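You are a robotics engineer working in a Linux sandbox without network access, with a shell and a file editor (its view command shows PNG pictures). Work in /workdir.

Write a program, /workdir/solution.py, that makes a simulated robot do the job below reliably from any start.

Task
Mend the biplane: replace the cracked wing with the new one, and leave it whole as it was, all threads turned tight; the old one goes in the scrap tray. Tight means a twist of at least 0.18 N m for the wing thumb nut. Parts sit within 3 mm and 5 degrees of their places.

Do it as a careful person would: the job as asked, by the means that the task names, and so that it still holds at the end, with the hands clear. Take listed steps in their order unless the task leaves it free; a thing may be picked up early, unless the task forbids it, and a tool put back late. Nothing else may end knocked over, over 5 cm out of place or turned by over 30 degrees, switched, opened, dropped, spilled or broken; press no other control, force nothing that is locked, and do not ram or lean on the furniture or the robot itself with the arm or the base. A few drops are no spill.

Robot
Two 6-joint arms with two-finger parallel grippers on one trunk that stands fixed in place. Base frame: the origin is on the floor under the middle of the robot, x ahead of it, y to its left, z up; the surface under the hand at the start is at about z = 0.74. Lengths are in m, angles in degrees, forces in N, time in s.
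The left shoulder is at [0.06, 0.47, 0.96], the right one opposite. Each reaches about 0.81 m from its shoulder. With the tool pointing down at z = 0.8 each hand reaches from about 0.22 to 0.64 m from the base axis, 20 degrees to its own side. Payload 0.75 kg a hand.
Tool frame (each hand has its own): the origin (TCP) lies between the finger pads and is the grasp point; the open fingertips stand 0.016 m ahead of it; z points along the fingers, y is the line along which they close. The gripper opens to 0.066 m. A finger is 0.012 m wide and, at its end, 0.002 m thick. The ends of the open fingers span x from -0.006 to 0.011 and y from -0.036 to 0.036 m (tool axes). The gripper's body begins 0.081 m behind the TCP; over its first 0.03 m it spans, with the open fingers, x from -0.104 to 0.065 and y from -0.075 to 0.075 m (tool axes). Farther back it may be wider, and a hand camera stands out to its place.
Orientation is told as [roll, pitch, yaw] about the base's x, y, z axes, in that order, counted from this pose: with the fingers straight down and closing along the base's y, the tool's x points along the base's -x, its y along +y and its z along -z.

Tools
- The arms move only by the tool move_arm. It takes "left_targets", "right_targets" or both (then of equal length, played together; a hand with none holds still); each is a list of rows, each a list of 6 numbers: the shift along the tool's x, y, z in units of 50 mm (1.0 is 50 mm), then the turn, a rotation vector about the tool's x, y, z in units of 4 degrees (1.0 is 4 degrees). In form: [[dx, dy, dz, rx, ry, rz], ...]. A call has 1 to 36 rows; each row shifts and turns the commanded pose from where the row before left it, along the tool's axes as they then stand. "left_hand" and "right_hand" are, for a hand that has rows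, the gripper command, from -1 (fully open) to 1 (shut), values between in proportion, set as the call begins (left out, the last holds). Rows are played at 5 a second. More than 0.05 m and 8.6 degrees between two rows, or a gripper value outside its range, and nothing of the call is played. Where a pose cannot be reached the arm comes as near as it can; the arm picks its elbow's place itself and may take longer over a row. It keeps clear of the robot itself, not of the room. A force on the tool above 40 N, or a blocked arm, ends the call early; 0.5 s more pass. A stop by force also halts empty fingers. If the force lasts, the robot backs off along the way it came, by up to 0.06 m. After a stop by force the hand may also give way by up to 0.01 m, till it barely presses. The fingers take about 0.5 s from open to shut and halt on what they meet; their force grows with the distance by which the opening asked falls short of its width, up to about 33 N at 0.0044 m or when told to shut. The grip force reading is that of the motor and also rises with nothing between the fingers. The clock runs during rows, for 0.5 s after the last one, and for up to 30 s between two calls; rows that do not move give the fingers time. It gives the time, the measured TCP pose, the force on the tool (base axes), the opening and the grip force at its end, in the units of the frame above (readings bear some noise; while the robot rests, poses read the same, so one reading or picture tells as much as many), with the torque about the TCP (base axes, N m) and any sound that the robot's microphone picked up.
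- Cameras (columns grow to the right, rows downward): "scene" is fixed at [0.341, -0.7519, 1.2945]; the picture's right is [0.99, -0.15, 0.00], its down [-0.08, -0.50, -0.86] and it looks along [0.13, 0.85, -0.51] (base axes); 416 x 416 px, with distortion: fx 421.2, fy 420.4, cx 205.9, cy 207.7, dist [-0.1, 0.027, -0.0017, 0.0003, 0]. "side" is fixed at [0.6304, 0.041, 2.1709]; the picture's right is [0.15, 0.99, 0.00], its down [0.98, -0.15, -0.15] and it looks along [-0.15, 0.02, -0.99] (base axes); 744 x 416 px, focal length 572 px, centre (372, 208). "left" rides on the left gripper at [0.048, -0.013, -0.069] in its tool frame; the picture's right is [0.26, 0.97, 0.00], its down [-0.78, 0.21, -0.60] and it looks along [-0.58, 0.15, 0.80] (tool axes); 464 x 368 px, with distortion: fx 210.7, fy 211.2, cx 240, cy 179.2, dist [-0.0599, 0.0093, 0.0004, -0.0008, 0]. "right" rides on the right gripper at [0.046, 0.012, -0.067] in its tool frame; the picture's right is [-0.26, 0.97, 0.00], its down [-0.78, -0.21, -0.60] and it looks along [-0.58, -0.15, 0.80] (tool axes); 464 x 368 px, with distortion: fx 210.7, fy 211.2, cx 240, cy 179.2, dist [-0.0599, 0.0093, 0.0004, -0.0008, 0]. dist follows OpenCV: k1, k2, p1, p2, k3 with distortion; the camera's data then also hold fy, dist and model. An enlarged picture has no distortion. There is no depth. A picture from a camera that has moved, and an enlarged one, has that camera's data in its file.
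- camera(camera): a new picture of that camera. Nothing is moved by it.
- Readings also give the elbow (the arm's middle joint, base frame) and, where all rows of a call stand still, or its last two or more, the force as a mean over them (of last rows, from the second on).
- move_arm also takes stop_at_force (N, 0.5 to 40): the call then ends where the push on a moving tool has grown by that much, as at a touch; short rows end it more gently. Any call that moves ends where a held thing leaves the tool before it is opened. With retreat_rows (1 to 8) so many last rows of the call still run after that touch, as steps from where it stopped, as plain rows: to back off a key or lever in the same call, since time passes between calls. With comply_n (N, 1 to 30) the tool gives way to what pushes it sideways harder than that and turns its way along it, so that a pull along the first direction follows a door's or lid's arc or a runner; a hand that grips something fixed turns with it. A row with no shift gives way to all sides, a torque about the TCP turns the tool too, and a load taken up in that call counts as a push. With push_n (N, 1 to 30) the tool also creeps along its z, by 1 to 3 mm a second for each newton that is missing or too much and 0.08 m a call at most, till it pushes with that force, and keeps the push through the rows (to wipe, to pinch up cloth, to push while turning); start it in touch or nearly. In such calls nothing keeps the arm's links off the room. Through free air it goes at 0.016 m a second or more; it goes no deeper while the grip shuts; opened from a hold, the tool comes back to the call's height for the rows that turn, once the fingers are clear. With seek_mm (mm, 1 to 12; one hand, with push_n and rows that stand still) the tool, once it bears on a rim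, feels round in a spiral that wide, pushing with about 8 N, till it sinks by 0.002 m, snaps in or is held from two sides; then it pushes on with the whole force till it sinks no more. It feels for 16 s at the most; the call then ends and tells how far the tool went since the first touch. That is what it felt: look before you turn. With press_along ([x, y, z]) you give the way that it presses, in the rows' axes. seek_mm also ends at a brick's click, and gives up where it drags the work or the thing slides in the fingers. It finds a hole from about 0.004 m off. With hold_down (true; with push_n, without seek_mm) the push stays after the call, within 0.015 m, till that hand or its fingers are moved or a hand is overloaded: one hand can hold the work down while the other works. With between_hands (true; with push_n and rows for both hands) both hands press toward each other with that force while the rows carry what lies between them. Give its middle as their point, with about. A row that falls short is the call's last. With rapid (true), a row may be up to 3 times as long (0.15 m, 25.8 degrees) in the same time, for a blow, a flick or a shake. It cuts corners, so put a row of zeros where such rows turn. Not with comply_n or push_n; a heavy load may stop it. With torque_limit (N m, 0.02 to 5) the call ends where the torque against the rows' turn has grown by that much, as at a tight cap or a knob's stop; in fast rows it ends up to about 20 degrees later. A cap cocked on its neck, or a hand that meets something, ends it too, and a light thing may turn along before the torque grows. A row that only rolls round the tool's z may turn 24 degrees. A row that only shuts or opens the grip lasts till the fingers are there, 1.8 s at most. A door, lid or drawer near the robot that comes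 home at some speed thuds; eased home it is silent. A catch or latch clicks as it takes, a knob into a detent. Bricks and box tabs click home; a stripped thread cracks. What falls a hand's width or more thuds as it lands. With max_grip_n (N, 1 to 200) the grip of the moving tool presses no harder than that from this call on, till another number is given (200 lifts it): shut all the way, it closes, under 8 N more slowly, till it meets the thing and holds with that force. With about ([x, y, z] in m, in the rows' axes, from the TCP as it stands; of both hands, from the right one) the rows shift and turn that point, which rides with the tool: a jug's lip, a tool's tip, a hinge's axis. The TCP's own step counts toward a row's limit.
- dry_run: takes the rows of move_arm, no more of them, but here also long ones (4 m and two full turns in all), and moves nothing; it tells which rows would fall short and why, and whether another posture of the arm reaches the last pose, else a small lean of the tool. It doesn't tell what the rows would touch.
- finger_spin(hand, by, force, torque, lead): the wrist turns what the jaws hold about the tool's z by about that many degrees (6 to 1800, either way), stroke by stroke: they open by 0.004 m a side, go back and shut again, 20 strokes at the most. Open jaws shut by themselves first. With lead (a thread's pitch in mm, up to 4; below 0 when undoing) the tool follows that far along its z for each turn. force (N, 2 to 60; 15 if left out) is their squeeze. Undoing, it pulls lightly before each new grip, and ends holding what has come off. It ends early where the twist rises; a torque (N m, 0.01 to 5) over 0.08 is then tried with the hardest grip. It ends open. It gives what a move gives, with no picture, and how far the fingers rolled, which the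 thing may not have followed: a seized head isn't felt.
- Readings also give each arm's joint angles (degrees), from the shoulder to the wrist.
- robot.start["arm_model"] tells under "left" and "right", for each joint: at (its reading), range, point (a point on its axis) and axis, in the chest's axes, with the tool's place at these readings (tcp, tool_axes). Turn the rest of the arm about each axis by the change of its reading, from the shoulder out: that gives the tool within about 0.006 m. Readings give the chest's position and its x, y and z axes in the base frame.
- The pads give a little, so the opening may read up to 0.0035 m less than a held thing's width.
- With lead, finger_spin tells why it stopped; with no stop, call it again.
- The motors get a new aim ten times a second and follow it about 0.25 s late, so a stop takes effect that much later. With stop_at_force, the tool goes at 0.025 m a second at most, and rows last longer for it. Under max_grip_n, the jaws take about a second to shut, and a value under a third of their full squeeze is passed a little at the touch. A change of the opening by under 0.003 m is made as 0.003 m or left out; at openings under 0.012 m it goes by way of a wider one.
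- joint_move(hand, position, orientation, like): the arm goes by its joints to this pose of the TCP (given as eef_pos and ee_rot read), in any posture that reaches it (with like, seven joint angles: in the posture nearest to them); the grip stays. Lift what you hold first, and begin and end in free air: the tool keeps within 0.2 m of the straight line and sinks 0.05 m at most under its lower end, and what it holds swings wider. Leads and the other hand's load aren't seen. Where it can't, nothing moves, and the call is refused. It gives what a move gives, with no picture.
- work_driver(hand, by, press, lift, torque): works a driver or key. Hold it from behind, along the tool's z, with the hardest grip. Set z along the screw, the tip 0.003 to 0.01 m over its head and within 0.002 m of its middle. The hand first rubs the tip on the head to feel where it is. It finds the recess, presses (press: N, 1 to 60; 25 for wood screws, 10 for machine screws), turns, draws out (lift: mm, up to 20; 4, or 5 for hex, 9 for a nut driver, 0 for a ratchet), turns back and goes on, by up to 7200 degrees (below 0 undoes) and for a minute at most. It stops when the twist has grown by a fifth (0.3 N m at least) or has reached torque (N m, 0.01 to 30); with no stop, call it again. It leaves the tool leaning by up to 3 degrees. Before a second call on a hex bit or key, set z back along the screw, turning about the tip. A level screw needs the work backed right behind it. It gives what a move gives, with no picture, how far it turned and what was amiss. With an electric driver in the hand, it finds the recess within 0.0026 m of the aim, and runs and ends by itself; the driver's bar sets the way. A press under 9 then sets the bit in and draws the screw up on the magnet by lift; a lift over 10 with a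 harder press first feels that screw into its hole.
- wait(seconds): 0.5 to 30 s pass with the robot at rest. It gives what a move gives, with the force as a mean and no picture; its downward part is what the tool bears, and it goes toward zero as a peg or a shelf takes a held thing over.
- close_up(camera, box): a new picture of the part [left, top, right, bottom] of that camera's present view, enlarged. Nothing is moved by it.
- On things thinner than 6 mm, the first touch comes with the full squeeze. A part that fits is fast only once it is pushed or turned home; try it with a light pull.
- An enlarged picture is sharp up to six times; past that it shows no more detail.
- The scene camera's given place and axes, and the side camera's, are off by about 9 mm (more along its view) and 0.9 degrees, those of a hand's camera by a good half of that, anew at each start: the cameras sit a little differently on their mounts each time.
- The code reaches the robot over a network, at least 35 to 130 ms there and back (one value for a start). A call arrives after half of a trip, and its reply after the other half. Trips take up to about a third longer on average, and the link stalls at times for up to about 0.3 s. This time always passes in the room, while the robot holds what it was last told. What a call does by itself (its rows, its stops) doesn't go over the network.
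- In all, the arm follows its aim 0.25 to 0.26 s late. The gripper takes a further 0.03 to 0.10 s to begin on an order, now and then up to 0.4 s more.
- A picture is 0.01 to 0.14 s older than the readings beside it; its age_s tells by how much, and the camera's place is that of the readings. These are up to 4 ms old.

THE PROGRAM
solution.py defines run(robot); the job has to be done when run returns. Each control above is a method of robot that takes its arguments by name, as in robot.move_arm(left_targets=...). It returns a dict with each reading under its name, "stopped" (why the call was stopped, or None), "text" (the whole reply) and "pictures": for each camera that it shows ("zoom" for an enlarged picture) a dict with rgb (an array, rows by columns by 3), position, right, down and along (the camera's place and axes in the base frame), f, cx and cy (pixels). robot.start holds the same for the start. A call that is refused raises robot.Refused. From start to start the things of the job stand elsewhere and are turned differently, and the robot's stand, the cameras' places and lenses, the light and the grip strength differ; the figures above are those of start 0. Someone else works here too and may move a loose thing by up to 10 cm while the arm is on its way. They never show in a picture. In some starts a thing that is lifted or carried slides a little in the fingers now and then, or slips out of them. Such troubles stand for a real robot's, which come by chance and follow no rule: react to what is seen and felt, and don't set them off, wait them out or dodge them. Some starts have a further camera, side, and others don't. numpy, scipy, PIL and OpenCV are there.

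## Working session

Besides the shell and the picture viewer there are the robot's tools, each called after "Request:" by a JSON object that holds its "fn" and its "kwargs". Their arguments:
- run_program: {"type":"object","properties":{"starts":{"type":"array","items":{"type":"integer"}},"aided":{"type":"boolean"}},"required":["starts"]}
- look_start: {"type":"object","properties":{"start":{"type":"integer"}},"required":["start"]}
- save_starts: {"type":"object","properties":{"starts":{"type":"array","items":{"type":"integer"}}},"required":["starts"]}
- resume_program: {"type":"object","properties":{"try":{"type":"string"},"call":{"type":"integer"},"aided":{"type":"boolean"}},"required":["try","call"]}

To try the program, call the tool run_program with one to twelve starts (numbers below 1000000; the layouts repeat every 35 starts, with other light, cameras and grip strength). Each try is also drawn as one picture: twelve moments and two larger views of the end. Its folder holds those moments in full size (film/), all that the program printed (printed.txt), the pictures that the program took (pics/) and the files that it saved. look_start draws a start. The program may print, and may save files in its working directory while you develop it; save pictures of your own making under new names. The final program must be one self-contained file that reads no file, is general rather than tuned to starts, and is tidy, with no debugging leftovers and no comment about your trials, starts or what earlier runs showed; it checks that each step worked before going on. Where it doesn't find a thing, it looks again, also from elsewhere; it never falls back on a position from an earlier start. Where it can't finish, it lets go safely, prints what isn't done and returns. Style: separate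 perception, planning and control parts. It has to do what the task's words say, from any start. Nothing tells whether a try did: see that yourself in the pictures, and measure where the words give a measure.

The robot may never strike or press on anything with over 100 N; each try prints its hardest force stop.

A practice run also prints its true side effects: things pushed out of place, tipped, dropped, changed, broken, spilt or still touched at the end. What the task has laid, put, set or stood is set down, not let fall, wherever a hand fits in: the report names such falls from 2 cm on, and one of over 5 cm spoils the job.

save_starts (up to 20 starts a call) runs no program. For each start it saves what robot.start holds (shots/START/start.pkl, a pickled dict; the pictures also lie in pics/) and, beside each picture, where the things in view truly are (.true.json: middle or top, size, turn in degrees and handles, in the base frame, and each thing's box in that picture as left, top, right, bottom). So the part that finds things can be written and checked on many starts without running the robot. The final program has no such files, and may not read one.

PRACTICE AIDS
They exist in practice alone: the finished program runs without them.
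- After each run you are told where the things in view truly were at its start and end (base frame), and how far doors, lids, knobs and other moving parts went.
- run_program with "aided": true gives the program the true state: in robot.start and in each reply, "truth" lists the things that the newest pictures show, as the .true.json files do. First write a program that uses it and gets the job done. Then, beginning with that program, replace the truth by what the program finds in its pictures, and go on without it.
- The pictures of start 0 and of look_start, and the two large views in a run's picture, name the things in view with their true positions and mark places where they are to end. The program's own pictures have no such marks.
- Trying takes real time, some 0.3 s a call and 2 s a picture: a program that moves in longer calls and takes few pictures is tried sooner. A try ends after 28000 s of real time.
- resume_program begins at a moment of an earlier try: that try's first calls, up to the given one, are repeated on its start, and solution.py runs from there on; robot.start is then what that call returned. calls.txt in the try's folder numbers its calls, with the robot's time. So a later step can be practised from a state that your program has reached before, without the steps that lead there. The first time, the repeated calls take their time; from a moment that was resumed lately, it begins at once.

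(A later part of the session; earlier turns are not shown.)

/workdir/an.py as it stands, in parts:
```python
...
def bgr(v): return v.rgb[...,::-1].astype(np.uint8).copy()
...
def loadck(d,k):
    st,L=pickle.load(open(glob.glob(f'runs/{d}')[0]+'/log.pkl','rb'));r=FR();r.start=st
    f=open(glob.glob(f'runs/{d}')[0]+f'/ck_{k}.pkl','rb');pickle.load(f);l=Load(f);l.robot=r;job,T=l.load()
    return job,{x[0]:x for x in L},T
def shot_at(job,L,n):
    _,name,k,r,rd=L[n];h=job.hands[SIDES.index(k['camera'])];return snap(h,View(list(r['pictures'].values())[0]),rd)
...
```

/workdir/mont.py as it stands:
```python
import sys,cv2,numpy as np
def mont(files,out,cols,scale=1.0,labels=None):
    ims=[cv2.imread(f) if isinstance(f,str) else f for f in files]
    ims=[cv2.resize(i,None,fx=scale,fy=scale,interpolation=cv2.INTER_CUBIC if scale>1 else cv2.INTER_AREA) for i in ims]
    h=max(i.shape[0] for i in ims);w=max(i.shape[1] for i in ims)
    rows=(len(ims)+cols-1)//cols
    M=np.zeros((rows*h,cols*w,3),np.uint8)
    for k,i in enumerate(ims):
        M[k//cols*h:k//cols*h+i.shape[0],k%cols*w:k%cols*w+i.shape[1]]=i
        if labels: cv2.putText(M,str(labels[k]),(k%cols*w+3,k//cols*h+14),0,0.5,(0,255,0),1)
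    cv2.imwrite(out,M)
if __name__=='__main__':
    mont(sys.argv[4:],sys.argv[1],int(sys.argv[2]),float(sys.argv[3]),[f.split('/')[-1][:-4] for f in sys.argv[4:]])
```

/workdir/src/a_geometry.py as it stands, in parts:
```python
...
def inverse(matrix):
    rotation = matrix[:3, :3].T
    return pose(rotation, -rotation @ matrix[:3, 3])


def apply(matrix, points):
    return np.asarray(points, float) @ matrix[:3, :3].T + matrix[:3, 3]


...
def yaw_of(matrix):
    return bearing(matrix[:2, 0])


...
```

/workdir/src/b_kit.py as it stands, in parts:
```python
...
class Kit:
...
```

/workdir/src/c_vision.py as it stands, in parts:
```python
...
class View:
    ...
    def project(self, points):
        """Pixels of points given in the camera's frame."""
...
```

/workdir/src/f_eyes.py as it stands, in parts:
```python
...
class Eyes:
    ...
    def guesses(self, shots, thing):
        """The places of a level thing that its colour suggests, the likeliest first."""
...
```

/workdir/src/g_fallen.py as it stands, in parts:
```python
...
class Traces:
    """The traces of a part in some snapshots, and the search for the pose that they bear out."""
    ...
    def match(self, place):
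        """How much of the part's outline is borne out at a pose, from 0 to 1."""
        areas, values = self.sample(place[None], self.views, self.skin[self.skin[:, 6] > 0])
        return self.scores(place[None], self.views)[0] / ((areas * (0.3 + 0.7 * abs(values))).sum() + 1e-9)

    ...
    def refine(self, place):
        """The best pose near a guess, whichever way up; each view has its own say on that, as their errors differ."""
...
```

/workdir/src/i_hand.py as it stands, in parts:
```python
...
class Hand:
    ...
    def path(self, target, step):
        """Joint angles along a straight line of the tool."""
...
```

```bash
cd /workdir && cat runs/038_start78/out.txt | grep -v -E '^[0-9]+ (update|servo )' | cut -c1-230 | head -150
```

```text
192 move right [ 472.57 -163.65 1070.  ] [ 0.19 -1.35  1.89 -0.04 -0.08  0.09] [10.0, 6.9, 5.4]
193 move right [ 300. -470. 1070.] [ 1.25 -0.11 -1.03 -0.27  0.33 -0.1 ] [-0.3, -0.2, -0.6]
194 move left [516.39 648.49 930.  ] [ 1.46  1.8   0.49  0.12 -0.07  0.03] [0.3, 0.1, 0.2]
195 move left [516.39 648.49 877.  ] [ 1.75 -0.34  0.04  0.09 -0.21  0.03] [-0.8, -0.1, 0.8]
197 move left [514.63 648.81 930.  ] [-1.01 -0.54  2.93  0.16 -0.25  0.  ] [0.0, -0.1, -1.6]
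198 move left [516.36 648.48 930.  ] [ 0.23 -0.39  2.57  0.27 -0.07  0.17] [0.0, -0.4, -1.0]
199 move left [516.36 648.48 782.  ] [-2.22 -1.59  0.54  0.02  0.06  0.25] [1.7, 1.0, -1.9]
201 move left [516.31 648.52 757.  ] [ 0.53 -0.48  1.13  0.16 -0.2  -0.12] [1.0, -0.3, -0.7]
209 CUT stopped in row 5 (left hand): the held thing left the tool; the commanded pose is now the measured one
209 SETBACK the thumb nut slipped out of the fingers [516.52 649.57 771.33]
212 move left [516.47 649.61 930.  ] [ 1.5   0.25  3.57  0.23 -0.48 -0.5 ] [-3.1, -0.9, -2.7]
213 move left [513.7  759.53 930.  ] [ 0.73  0.25 -0.27  0.09 -0.07 -0.16] [5.8, 3.2, 1.0]
214 no sight cracked wing 66 0.48
216 move left [414.15 609.3  930.  ] [ 0.38 -0.82 -0.19 -0.22 -0.02 -0.16] [0.2, 0.0, -1.4]
219 move left [ 414.75  611.33 1070.  ] [-0.56  0.01  2.96  0.27 -0.43 -0.2 ] [-4.5, -1.6, -4.5]
220 move left [ 559.86  561.73 1070.  ] [ 0.62  0.9  -4.72 -0.19  0.27  0.06] [-5.1, 0.0, -1.5]
222 refine thumb nut [0.98 1.  ] [0.96, 1.01]
222 GUESS thumb nut centre [516. 654. 748.] yaw 83 tilt 22 match 1.01 truth [[0.523, 0.65, 0.746], 131.0, 0]
222 level? thumb nut 3 [516.67 654.38 753.04] 753.1 0.3 on stud False
222 FOUND thumb nut [516.67 654.38 753.  ] 9 0 truth [[0.523, 0.65, 0.746], 131.0, 0, [0.74, 0.753]]
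223 move left [516.67 654.38 930.  ] [-0.24  0.45  2.65  0.05 -0.33  0.06] [-1.7, -1.1, -2.3]
224 move left [516.67 654.38 877.  ] [-0.48 -0.54 -1.16  0.02 -0.13  0.15] [-2.1, -1.8, -0.3]
226 move left [516.75 653.38 782.  ] [-0.16 -0.31  0.31  0.04  0.04 -0.14] [2.4, 0.4, -0.4]
228 move left [516.85 653.69 757.  ] [-0.68 -0.42 -0.13 -0.05  0.09  0.05] [-4.5, -1.4, -0.5]
230 move left [517.43 654.   777.23] [-0.28  0.72  3.05  0.2  -0.01  0.1 ] [3.1, 1.5, -3.8]
231 load thumb nut 65 0.88 [-0.34 -0.11  0.64  0.2  -0.1  13.34]
232 move left [517.72 653.28 930.  ] [-0.71  0.46  3.83  0.19 -0.11  0.08] [1.5, -0.1, -2.0]
233 move left [417.01 487.62 930.  ] [ 0.47  0.24  0.09  0.36  0.07 -0.33] [3.5, -0.5, 0.1]
234 move left [417.01 487.62 917.21] [ 0.73  0.65  0.87  0.01 -0.16 -0.15] [-4.0, 1.8, -2.3]
235 TEXT heard: thud
236 ##### DROP thumb nut near False [415.98 487.73 912.73]
237 move left [416.48 486.97 930.  ] [-1.19 -0.45  0.43 -0.28  0.11 -0.16] [4.3, -0.6, -1.5]
238 move left [ 417.67  487.41 1022.73] [ 0.39 -0.1  -0.63  0.07  0.24  0.08] [0.9, 0.4, -0.5]
239 move left [ 448.41  592.84 1022.73] [-1.01  0.16  1.19 -0.22 -0.27  0.17] [10.2, 2.3, 3.4]
240 no sight cracked wing 92 0.22
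242 move left [ 306.12  482.26 1022.73] [-0.29  1.56 -1.71 -0.08  0.7   0.29] [0.4, -0.4, 0.0]
245 move left [ 458.7   386.36 1022.73] [ 0.31 -2.34  0.26 -0.21 -0.21  0.13] [-4.3, 0.7, -3.2]
247 refine thumb nut [1.   0.96] [0.79, 0.71]
247 GUESS thumb nut centre [413. 530. 752.] yaw -147 tilt 100 match 0.79 truth [[0.418, 0.531, 0.746], 150.0, 180]
247 regrasp 2 -89.7 width 0.028 at [-0.3  -1.11 -3.04] lean 31
249 move left [427.68 494.93 930.  ] [-0.01  1.67  0.8   0.23 -0.12 -0.25] [4.3, -1.9, 0.8]
250 move left [427.68 494.93 814.51] [ 2.03  0.1   0.18 -0.01 -0.26  0.05] [-3.6, 0.5, -0.7]
252 polish [ -1.06  -1.35  -4.15 -32.65 -12.04  17.2 ] 0.74
253 move left [425.85 494.84 930.  ] [-0.74  0.96  0.48 -0.1   0.08  0.  ] [4.5, -2.2, -0.6]
254 move left [415.39 535.25 930.  ] [-0.19 -0.79 -0.54 -0.24  0.21  0.07] [3.3, 0.4, 0.7]
255 move left [415.39 535.25 788.94] [ 1.64 -0.28 -0.35  0.08 -0.37 -0.13] [-2.0, 0.2, -0.7]
257 polish [  1.13   0.53  -6.56 -31.42 -35.08   0.4 ] 0.93
258 CUT stops so far: 1, the hardest at 40 N | stopped in row 10 (left hand): the force on the tool passed its limit at 40 N (the readings are from after the stop); the commanded pose is now the measured one
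258 move left [404.86 542.49 755.94] [-14.91   4.63 -22.36  -1.16   3.06   3.81] [-3.1, -1.9, 3.8]
259 move left [404.86 542.49 755.94] [-16.17   3.47 -21.46  -1.37   4.32   2.16] [4.5, -5.5, 29.0]
259 SETBACK the left hand was held up on its way
260 move left [400.31 562.61 802.19] [ 0.89  0.79 -0.7   0.09 -0.75 -0.19] [0.3, -0.7, 0.0]
261 move left [399.42 561.82 930.  ] [ 0.27 -0.82 -0.95  0.23 -0.65 -0.35] [0.6, 1.4, -1.4]
263 move left [432.03 639.51 930.  ] [-0.02 -0.53 -0.1   0.17 -0.54 -0.08] [0.3, 0.6, -0.6]
264 no sight upper wing 55 0.08
264 no sight cracked wing 82 0.26
266 move left [304.27 512.41 930.  ] [-0.62  0.5  -3.78 -0.06  0.25 -0.2 ] [1.9, 0.6, 2.3]
267 no sight upper wing 50 0.03
269 move left [467.4  435.83 930.  ] [ 1.1  -0.66  0.66  0.23 -0.37  0.01] [-0.9, 0.4, -1.7]
270 no sight upper wing 36 0.08
271 refine thumb nut [0.82 1.  ] [0.58, 0.7]
271 GUESS thumb nut centre [411. 537. 744.] yaw 174 tilt 9 match 0.7 truth [[0.418, 0.531, 0.746], 150.0, 180]
271 level? thumb nut 1 [412.22 534.8  751.59] 751.6 0.4 on stud False
271 regrasp 1 -3.7 width 0.028 at [ 0.68 -0.68 -5.15] lean 31
271 SETBACK the thumb nut lies where the hands cannot get at it
272 move left [428.05 646.06 930.  ] [-0.54  0.09  1.27  0.05 -0.35 -0.01] [2.9, 2.5, -0.1]
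273 no sight upper wing 21 0.08
273 no sight cracked wing 74 0.33
275 move left [302.61 516.67 930.  ] [-1.92 -0.24 -1.72 -0.11  0.31  0.19] [0.5, 1.0, 1.5]
276 no sight new wing 23 0.25
276 no sight upper wing 57 0.03
278 move left [467.1  443.05 930.  ] [ 0.52 -0.44  1.45  0.16 -0.23 -0.08] [1.4, 0.3, -1.5]
279 no sight upper wing 33 0.09
280 refine thumb nut [0.91 1.  ] [0.61, 0.69]
280 GUESS thumb nut centre [412. 538. 744.] yaw -115 tilt 14 match 0.69 truth [[0.418, 0.531, 0.746], 150.0, 180]
280 regrasp 5 -0.8 width 0.028 at [-0.67 -2.48 -7.06] lean 26
280 regrasp 5 -1.7 width 0.028 at [-0.25 -0.93 -5.15] lean 26
280 regrasp 5 -2.1 width 0.028 at [-0.73 -2.73 -6.83] lean 31
280 regrasp 5 -2.7 width 0.028 at [-0.27 -1.02 -5.06] lean 31
280 regrasp 5 -5.3 width 0.028 at [-0.27 -1.02 -5.06] lean 31
280 SETBACK the thumb nut lies where the hands cannot get at it
281 move left [428.65 647.22 930.  ] [ 0.19 -0.76  1.49  0.16 -0.25 -0.23] [3.0, 0.9, -0.4]
282 no sight upper wing 53 0.09
282 no sight cracked wing 66 0.32
284 move left [303.55 517.5  930.  ] [-0.24  0.39 -1.71 -0.25  0.37  0.08] [-1.0, -1.0, 0.1]
285 no sight upper wing 58 0.03
287 move left [468.23 444.31 930.  ] [ 0.53 -0.14  1.48  0.02 -0.28  0.06] [-4.0, -0.5, -2.9]
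288 no sight upper wing 48 0.11
289 refine thumb nut [0.85 1.  ] [0.59, 0.68]
289 GUESS thumb nut centre [412. 539. 746.] yaw 116 tilt 7 match 0.68 truth [[0.418, 0.531, 0.746], 150.0, 180]
289 level? thumb nut 1 [411.87 537.73 750.91] 750.9 0.2 on stud False
289 regrasp 1 -3.5 width 0.028 at [ 0.83  0.22 -5.23] lean 30
289 SETBACK the thumb nut lies where the hands cannot get at it
290 move left [428.65 647.96 930.  ] [-0.12  0.57  1.29  0.27 -0.2  -0.03] [2.4, 0.5, -0.6]
291 no sight upper wing 52 0.1
291 no sight cracked wing 71 0.32
293 move left [303.79 518.02 930.  ] [ 0.48 -0.91  0.04 -0.08  0.12  0.07] [-0.7, 0.0, 0.1]
294 no sight upper wing 46 0.05
296 move left [468.6  445.12 930.  ] [-0.24 -0.4   0.97  0.05 -0.13 -0.18] [3.3, 0.1, -0.5]
297 no sight upper wing 36 0.09
298 refine thumb nut [0.84 1.  ] [0.58, 0.71]
298 GUESS thumb nut centre [411. 540. 744.] yaw 167 tilt 19 match 0.71 truth [[0.418, 0.531, 0.746], 150.0, 180]
298 level? thumb nut 1 [411.78 538.81 751.46] 751.5 0.5 on stud False
298 regrasp 1 -23.4 width 0.028 at [ 1.31 -0.35 -4.63] lean 46
298 SETBACK the thumb nut lies where the hands cannot get at it
299 move left [427.31 649.37 930.  ] [-0.72 -0.13  0.98  0.14 -0.24  0.16] [2.2, 1.7, -1.2]
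300 no sight upper wing 54 0.09
300 no sight cracked wing 57 0.29
302 move left [302.99 518.91 930.  ] [-0.54  0.07 -1.53 -0.22  0.58  0.08] [-2.0, 0.1, -0.5]
303 no sight upper wing 51 0.05
305 move left [468.11 446.71 930.  ] [ 0.08  0.04  1.46 -0.   -0.11  0.04] [-1.3, -1.0, -1.5]
306 no sight upper wing 36 0.1
307 refine thumb nut [0.83 1.  ] [0.59, 0.7]
307 GUESS thumb nut centre [411. 541. 744.] yaw 140 tilt 14 match 0.7 truth [[0.418, 0.531, 0.746], 150.0, 180]
307 level? thumb nut 1 [411.7  539.66 750.35] 750.4 0.7 on stud False
307 SETBACK the thumb nut lies where the hands cannot get at it
308 move left [427.45 650.22 930.  ] [ 0.68 -0.36  0.83  0.26 -0.19  0.07] [3.8, 1.1, 0.4]
309 no sight upper wing 20 0.08
309 no sight cracked wing 77 0.32
311 move left [303.39 519.5  930.  ] [-1.44 -0.91 -1.38 -0.06  0.37  0.2 ] [0.4, 0.8, 0.2]
312 no sight upper wing 49 0.03
314 move left [468.65 447.63 930.  ] [ 0.53  0.66  1.28  0.06 -0.2  -0.14] [-2.1, 0.3, -1.4]
315 no sight upper wing 38 0.1
316 refine thumb nut [0.9 1. ] [0.64, 0.73]
316 GUESS thumb nut centre [412. 541. 744.] yaw -98 tilt 15 match 0.73 truth [[0.418, 0.531, 0.746], 150.0, 180]
316 level? thumb nut 1 [411.81 539.32 750.71] 750.7 0.8 on stud False
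316 SETBACK the thumb nut lies where the hands cannot get at it
317 move left [427.58 649.92 930.  ] [-1.28  0.1   0.93  0.14 -0.19  0.2 ] [1.9, 0.3, -2.0]
318 no sight upper wing 50 0.0
318 no sight cracked wing 62 0.46
320 move left [303.41 519.3  930.  ] [-0.22  0.7  -1.18 -0.25  0.35  0.27] [1.2, -1.4, 0.7]
321 no sight upper wing 46 0.02
323 move left [468.62 447.3  930.  ] [ 0.53  0.41  1.33  0.   -0.16 -0.13] [-1.6, 0.9, -1.6]
324 no sight upper wing 40 0.09
325 refine thumb nut [0.84 1.  ] [0.59, 0.63]
325 GUESS thumb nut centre [411. 540. 747.] yaw 114 tilt 11 match 0.63 truth [[0.418, 0.531, 0.746], 150.0, 180]
325 level? thumb nut 1 [411.48 539.89 750.02] 750.0 0.9 on stud False
325 regrasp 1 -4.3 width 0.028 at [ 0.93  0.25 -5.15] lean 37
325 SETBACK the thumb nut lies where the hands cannot get at it
325 ##### FAILED the thumb nut cannot be set upright
```

```bash
cd /workdir && cat pv.py an.py tmp/f1.py && ls runs/038_start78 && python3 pv.py 038_start78 240,241,243,244,246,247,252,257,264,265,270,271
```

```text
# python3 pv.py RUN n1,n2,... : montage of the pictures at or before these calls
from an import *
st,L=pickle.load(open(glob.glob(f'runs/{sys.argv[1]}*')[0]+'/log.pkl','rb'));P={n:r['pictures'][k['camera']]['rgb'] for n,name,k,r,rd in L if name=='camera'}
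ims=[]
for n in map(int,sys.argv[2].split(',')):
    m=max(k for k in P if k<=n);im=np.ascontiguousarray(np.array(P[m],np.uint8)[...,::-1]);cv2.putText(im,str(m),(4,16),0,.55,(255,255,255),2);ims.append(im)
c=min(3,len(ims))
while len(ims)%c: ims.append(ims[0]*0)
cv2.imwrite('tmp/a.png',np.vstack([np.hstack(ims[i:i+c]) for i in range(0,len(ims),c)]))
import pickle,sys,glob,os,numpy as np
src=''.join(open(f).read() for f in sorted(glob.glob('src/[a-y]_*.py')))
exec(compile(src,'all','exec'))
np.set_printoptions(precision=3, suppress=True, linewidth=200)
from mont import mont
S6=np.array([1000,1000,1000,57.3,57.3,57.3])
def bgr(v): return v.rgb[...,::-1].astype(np.uint8).copy()
def draw(v,items,k=2,crop=None):
    im=cv2.resize(bgr(v),None,fx=k,fy=k,interpolation=cv2.INTER_CUBIC)
    for shape,placed,screens in items:
        if screens is not None: v.screens=screens
        E=shape.edges(inverse(placed)[:3,3]);P=apply(placed,E[:,:3]);sh=v.shows(P);px,nm,fo=find_edges(v,E,placed,2,.7);U=v.project(P)
        ok=fo&(abs(((U-px)*nm).sum(1))<.8)
        for u,s,o in zip(U,sh,ok): cv2.circle(im,(int((u[0]+.5)*k),int((u[1]+.5)*k)),1,(255,0,255) if not s else (0,255,0) if o else (0,0,255),-1)
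    return im if crop is None else im[crop[1]*k:crop[3]*k,crop[0]*k:crop[2]*k]
def trace(*a):
    if VERBOSE[0]: print(*a)
VERBOSE=[True]
def extra(r): return ''
class FR: pass
def loadrun(d):
    st,L=pickle.load(open(glob.glob(f'runs/{d}')[0]+'/log.pkl','rb')); r=FR(); r.start=st
    T={}
    for x in [st]+[l[3] for l in L]:
        for t in x.get('truth') or []:
            if 'centre' in t: T.setdefault(t['name'],t)
    return Link(r),L,T
def tpose(t): return flat(t['centre'][0], t['centre'][1], t['foot_top_z'][1], t['yaw'])
def pics(L): return [(n,k['camera'],View(r['pictures'][k['camera']]),rd) for n,name,k,r,rd in L if name=='camera']
def snap(h,v,rd):
    h.link.readings=rd;h.link.picture=lambda c,b=None:v;return Snapshot(h)
import io
class Load(pickle.Unpickler):
    def persistent_load(self,n): return self.robot if n=='robot' else None if n=='none' else globals()[n]
def loadck(d,k):
    st,L=pickle.load(open(glob.glob(f'runs/{d}')[0]+'/log.pkl','rb'));r=FR();r.start=st
    f=open(glob.glob(f'runs/{d}')[0]+f'/ck_{k}.pkl','rb');pickle.load(f);l=Load(f);l.robot=r;job,T=l.load()
    return job,{x[0]:x for x in L},T
def shot_at(job,L,n):
    _,name,k,r,rd=L[n];h=job.hands[SIDES.index(k['camera'])];return snap(h,View(list(r['pictures'].values())[0]),rd)
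def probe(*a): pass
import sys,time; sys.path.insert(0,'.')
from an import *
def fresh(job):
    k=Kit()
    for a,b in zip(job.kit.things,k.things): a.shape=b.shape
def show(T,place,name='tmp/a.png'):
    ims=[]
    for v,cam,ev in T.views:
        e=np.dstack([ev<-.1,ev>.1,ev>.1]).astype(np.uint8)*np.array([90,255,255],np.uint8)
        im=bgr(v);P=inverse(cam)@place
        for s in T.part.shape.solids:
            u=v.project(apply(P,s));h=cv2.convexHull((u*16).astype(np.int32))
            for x in (im,e): cv2.polylines(x,[h],True,(255,0,255),1,cv2.LINE_AA,4)
        u=v.project(apply(P,[(0,0,0),(0,0,.02)])).astype(int);cv2.line(im,tuple(u[0]),tuple(u[1]),(0,255,0),1)
        ims.append(cv2.resize(np.vstack([im,e]),(464,736)))
    cv2.imwrite(name,np.hstack(ims[:4]))
def desc(T,p): return (apply(p,T.middle)*1000).round(0),'z',p[:3,2].round(2),'x',p[:3,0].round(2),'match',round(T.match(p),2)
def case(run,ck,part,calls,name,put=()):
    job,L,Tr=loadck(run,ck);fresh(job);part=getattr(job.kit,part);part.carrier=None;job.world.forget(part)
    for h in job.hands: h.load=None
    shots=[shot_at(job,L,n) for n in calls]
    VERBOSE[0]=False
    for s in shots: job.eyes.sight_plane(s)
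    VERBOSE[0]=True
    t=time.time();T=Traces(part,job.world,shots);t1=time.time();G=T.guesses();t2=time.time()
    for g in G: print('  guess',*desc(T,g))
    p=T.refine(G[0]);print(run,*desc(T,p),'times',round(t1-t,1),round(t2-t1,1),round(time.time()-t2,1));show(T,p,name)
if __name__=='__main__':
    case('034_start62',3,'upper_wing',[168,170],'tmp/a.png')
    case('035_start69',5,'old_wing',[212,236,238],'tmp/b.png')
    case('035_start78',9,'nut',[331,334],'tmp/c.png')
    case('027_start49',2,'nut',[117,119,121],'tmp/d.png')
calls.txt
ck_d236.pkl
ck_g222.pkl
ck_g247.pkl
ck_g271.pkl
ck_g280.pkl
ck_g289.pkl
ck_g298.pkl
ck_g307.pkl
ck_g316.pkl
ck_g325.pkl
film
film.png
log.pkl
out.txt
pics
printed.txt
solution.py
```

View /workdir/tmp/a.png

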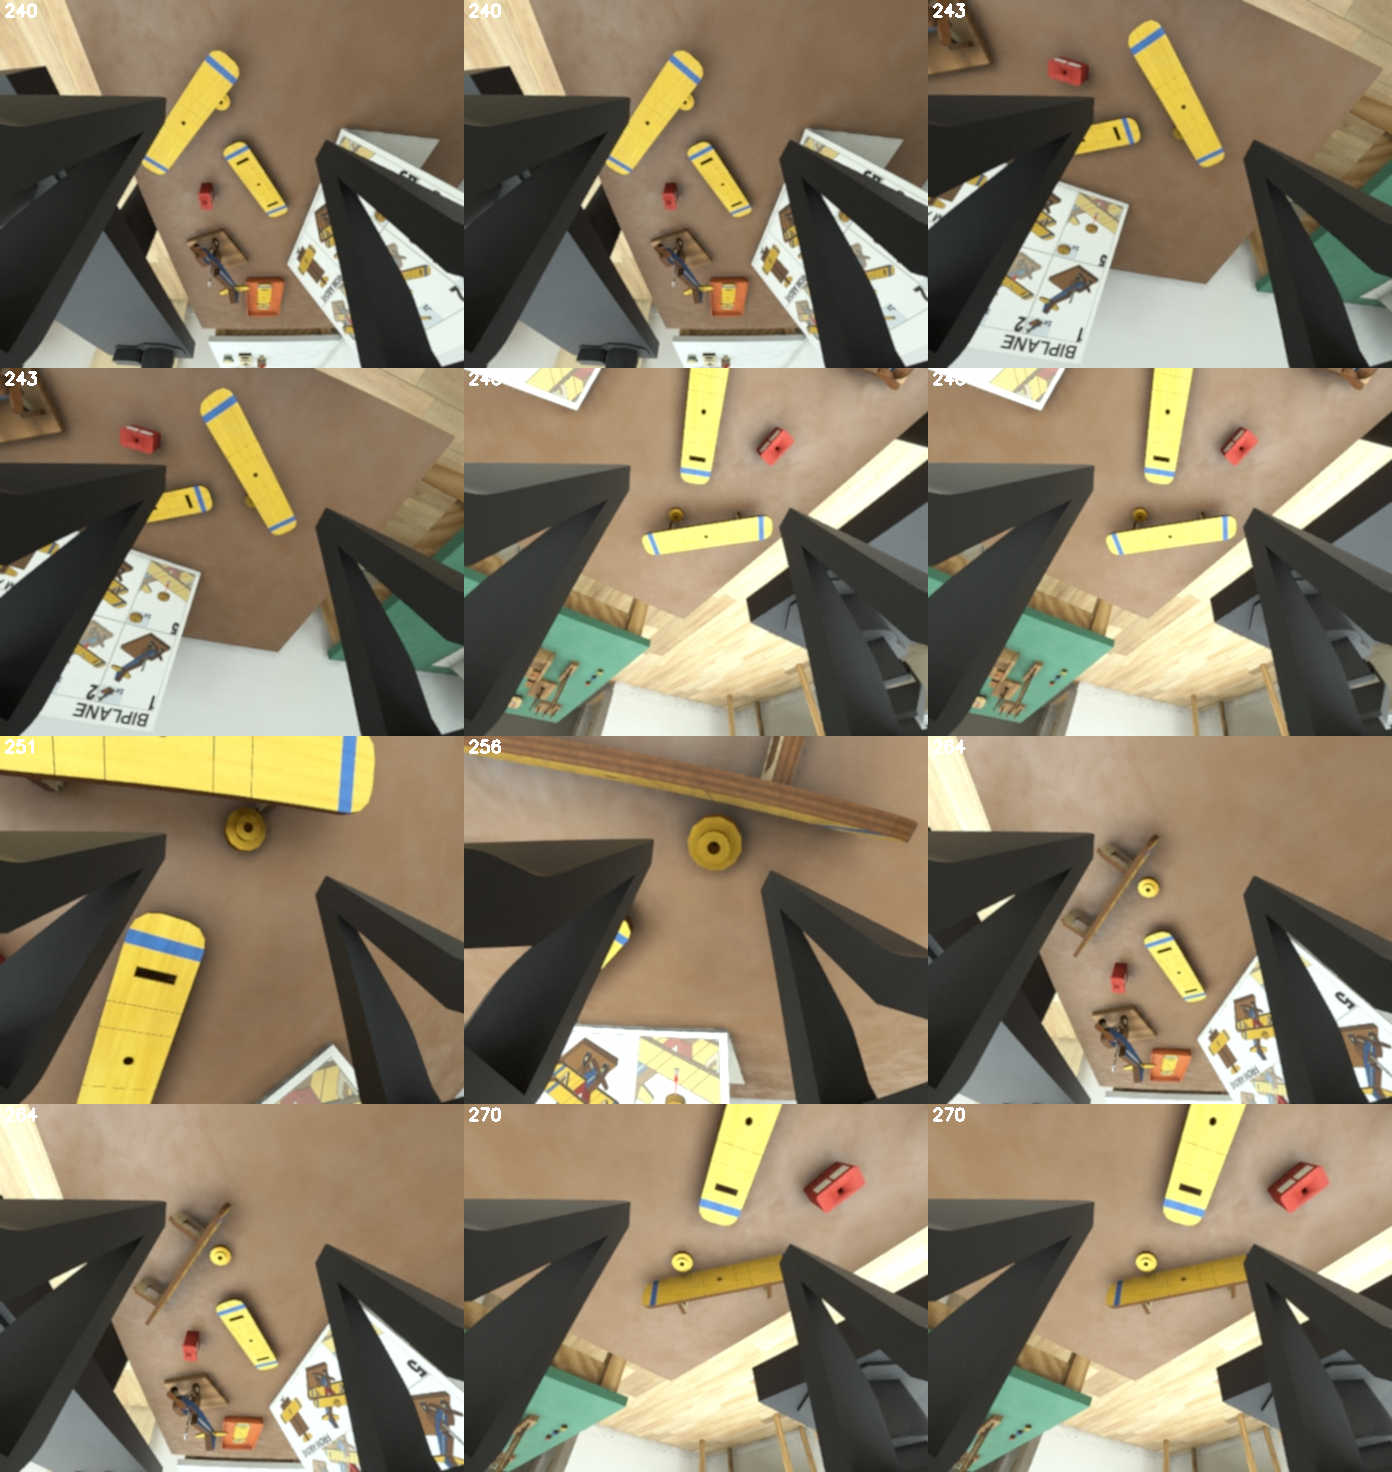

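```bash
cd /workdir && cat > tmp/f1.py <<'E'
import sys,time; sys.path.insert(0,'.')
from an import *
def fresh(job):
    k=Kit()
    for a,b in zip(job.kit.things,k.things): a.shape=b.shape
def panel(T,place,size=300):
    ims=[]
    for v,cam,ev,_ in T.views:
        e=np.dstack([ev<-.1,ev>.1,ev>.1]).astype(np.uint8)*np.array([90,255,255],np.uint8)
        im=bgr(v);P=inverse(cam)@place
        for s in T.part.shape.solids:
            u=v.project(apply(P,s));h=cv2.convexHull((u*16).astype(np.int32))
            cv2.polylines(e,[h],True,(255,0,255),1,cv2.LINE_AA,4)
        u=v.project(apply(P,[(0,0,0),(0,0,.02)])).astype(int);cv2.line(e,tuple(u[0]),tuple(u[1]),(0,255,0),1)
        U=v.project(apply(P,np.vstack(T.part.shape.solids)));c=(U.min(0)+U.max(0))/2;r=np.ptp(U,axis=0).max()*.9
        M=np.array([[size/2/r,0,size/2-c[0]*size/2/r],[0,size/2/r,size/2-c[1]*size/2/r]])
        ims+=[cv2.warpAffine(x,M,(size,size)) for x in (im,e)]
    ims=ims[:6]
    while len(ims)<6: ims.append(ims[0]*0)
    return np.hstack(ims)
def desc(T,p): return (apply(p,(0,0,-T.part.height/2))*1000).round(0),'z',p[:3,2].round(2),'yaw',round(yaw_of(p)),'match',round(T.match(p),2)
NAMES={'biplane':'biplane fuselage','cabin':'red cabin block','thumb nut':'wing thumb nut'}
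def gcase(run,n,part):
    job,L,Tr=loadck(run,f'g{n}');fresh(job);part=getattr(job.kit,part)
    calls=[];k=n
    while len(calls)<3:
        if L[k][1]=='close_up': calls.append(k);k-=1
        elif L[k][1]=='camera': calls.append(k)
        k-=1
    shots=[shot_at(job,L,c) for c in calls[::-1]]
    t=time.time();T=Traces(part,job.world,shots);G=T.guesses();p=T.refine(G[0])
    tr=Tr.get(NAMES.get(part.name,part.name),{})
    print(run,n,*desc(T,p),'truth',[tr.get(k) for k in('centre','yaw','tilt')],'t',round(time.time()-t,1));return panel(T,p,230)
if __name__=='__main__':
    cv2.imwrite('tmp/a.png',np.vstack([gcase(a.split(':')[0]+'*',int(a.split(':')[1]),a.split(':')[2]) for a in sys.argv[1:]]))
E
python3 tmp/f1.py 038:222:nut 038:247:nut 038:271:nut
```

```text
refine thumb nut [0.982 1.   ] [0.96, 1.01]
038* 222 [516. 654. 748.] z [ 0.31 -0.2   0.93] yaw 83 match 1.01 truth [[0.523, 0.65, 0.746], 131.0, 0] t 2.8
refine thumb nut [1.    0.963] [0.79, 0.71]
038* 247 [413. 530. 752.] z [-0.56  0.81 -0.18] yaw -147 match 0.79 truth [[0.418, 0.531, 0.746], 150.0, 180] t 2.8
refine thumb nut [0.822 1.   ] [0.58, 0.7]
038* 271 [411. 537. 744.] z [-0.14  0.08  0.99] yaw 174 match 0.7 truth [[0.418, 0.531, 0.746], 150.0, 180] t 2.7
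```

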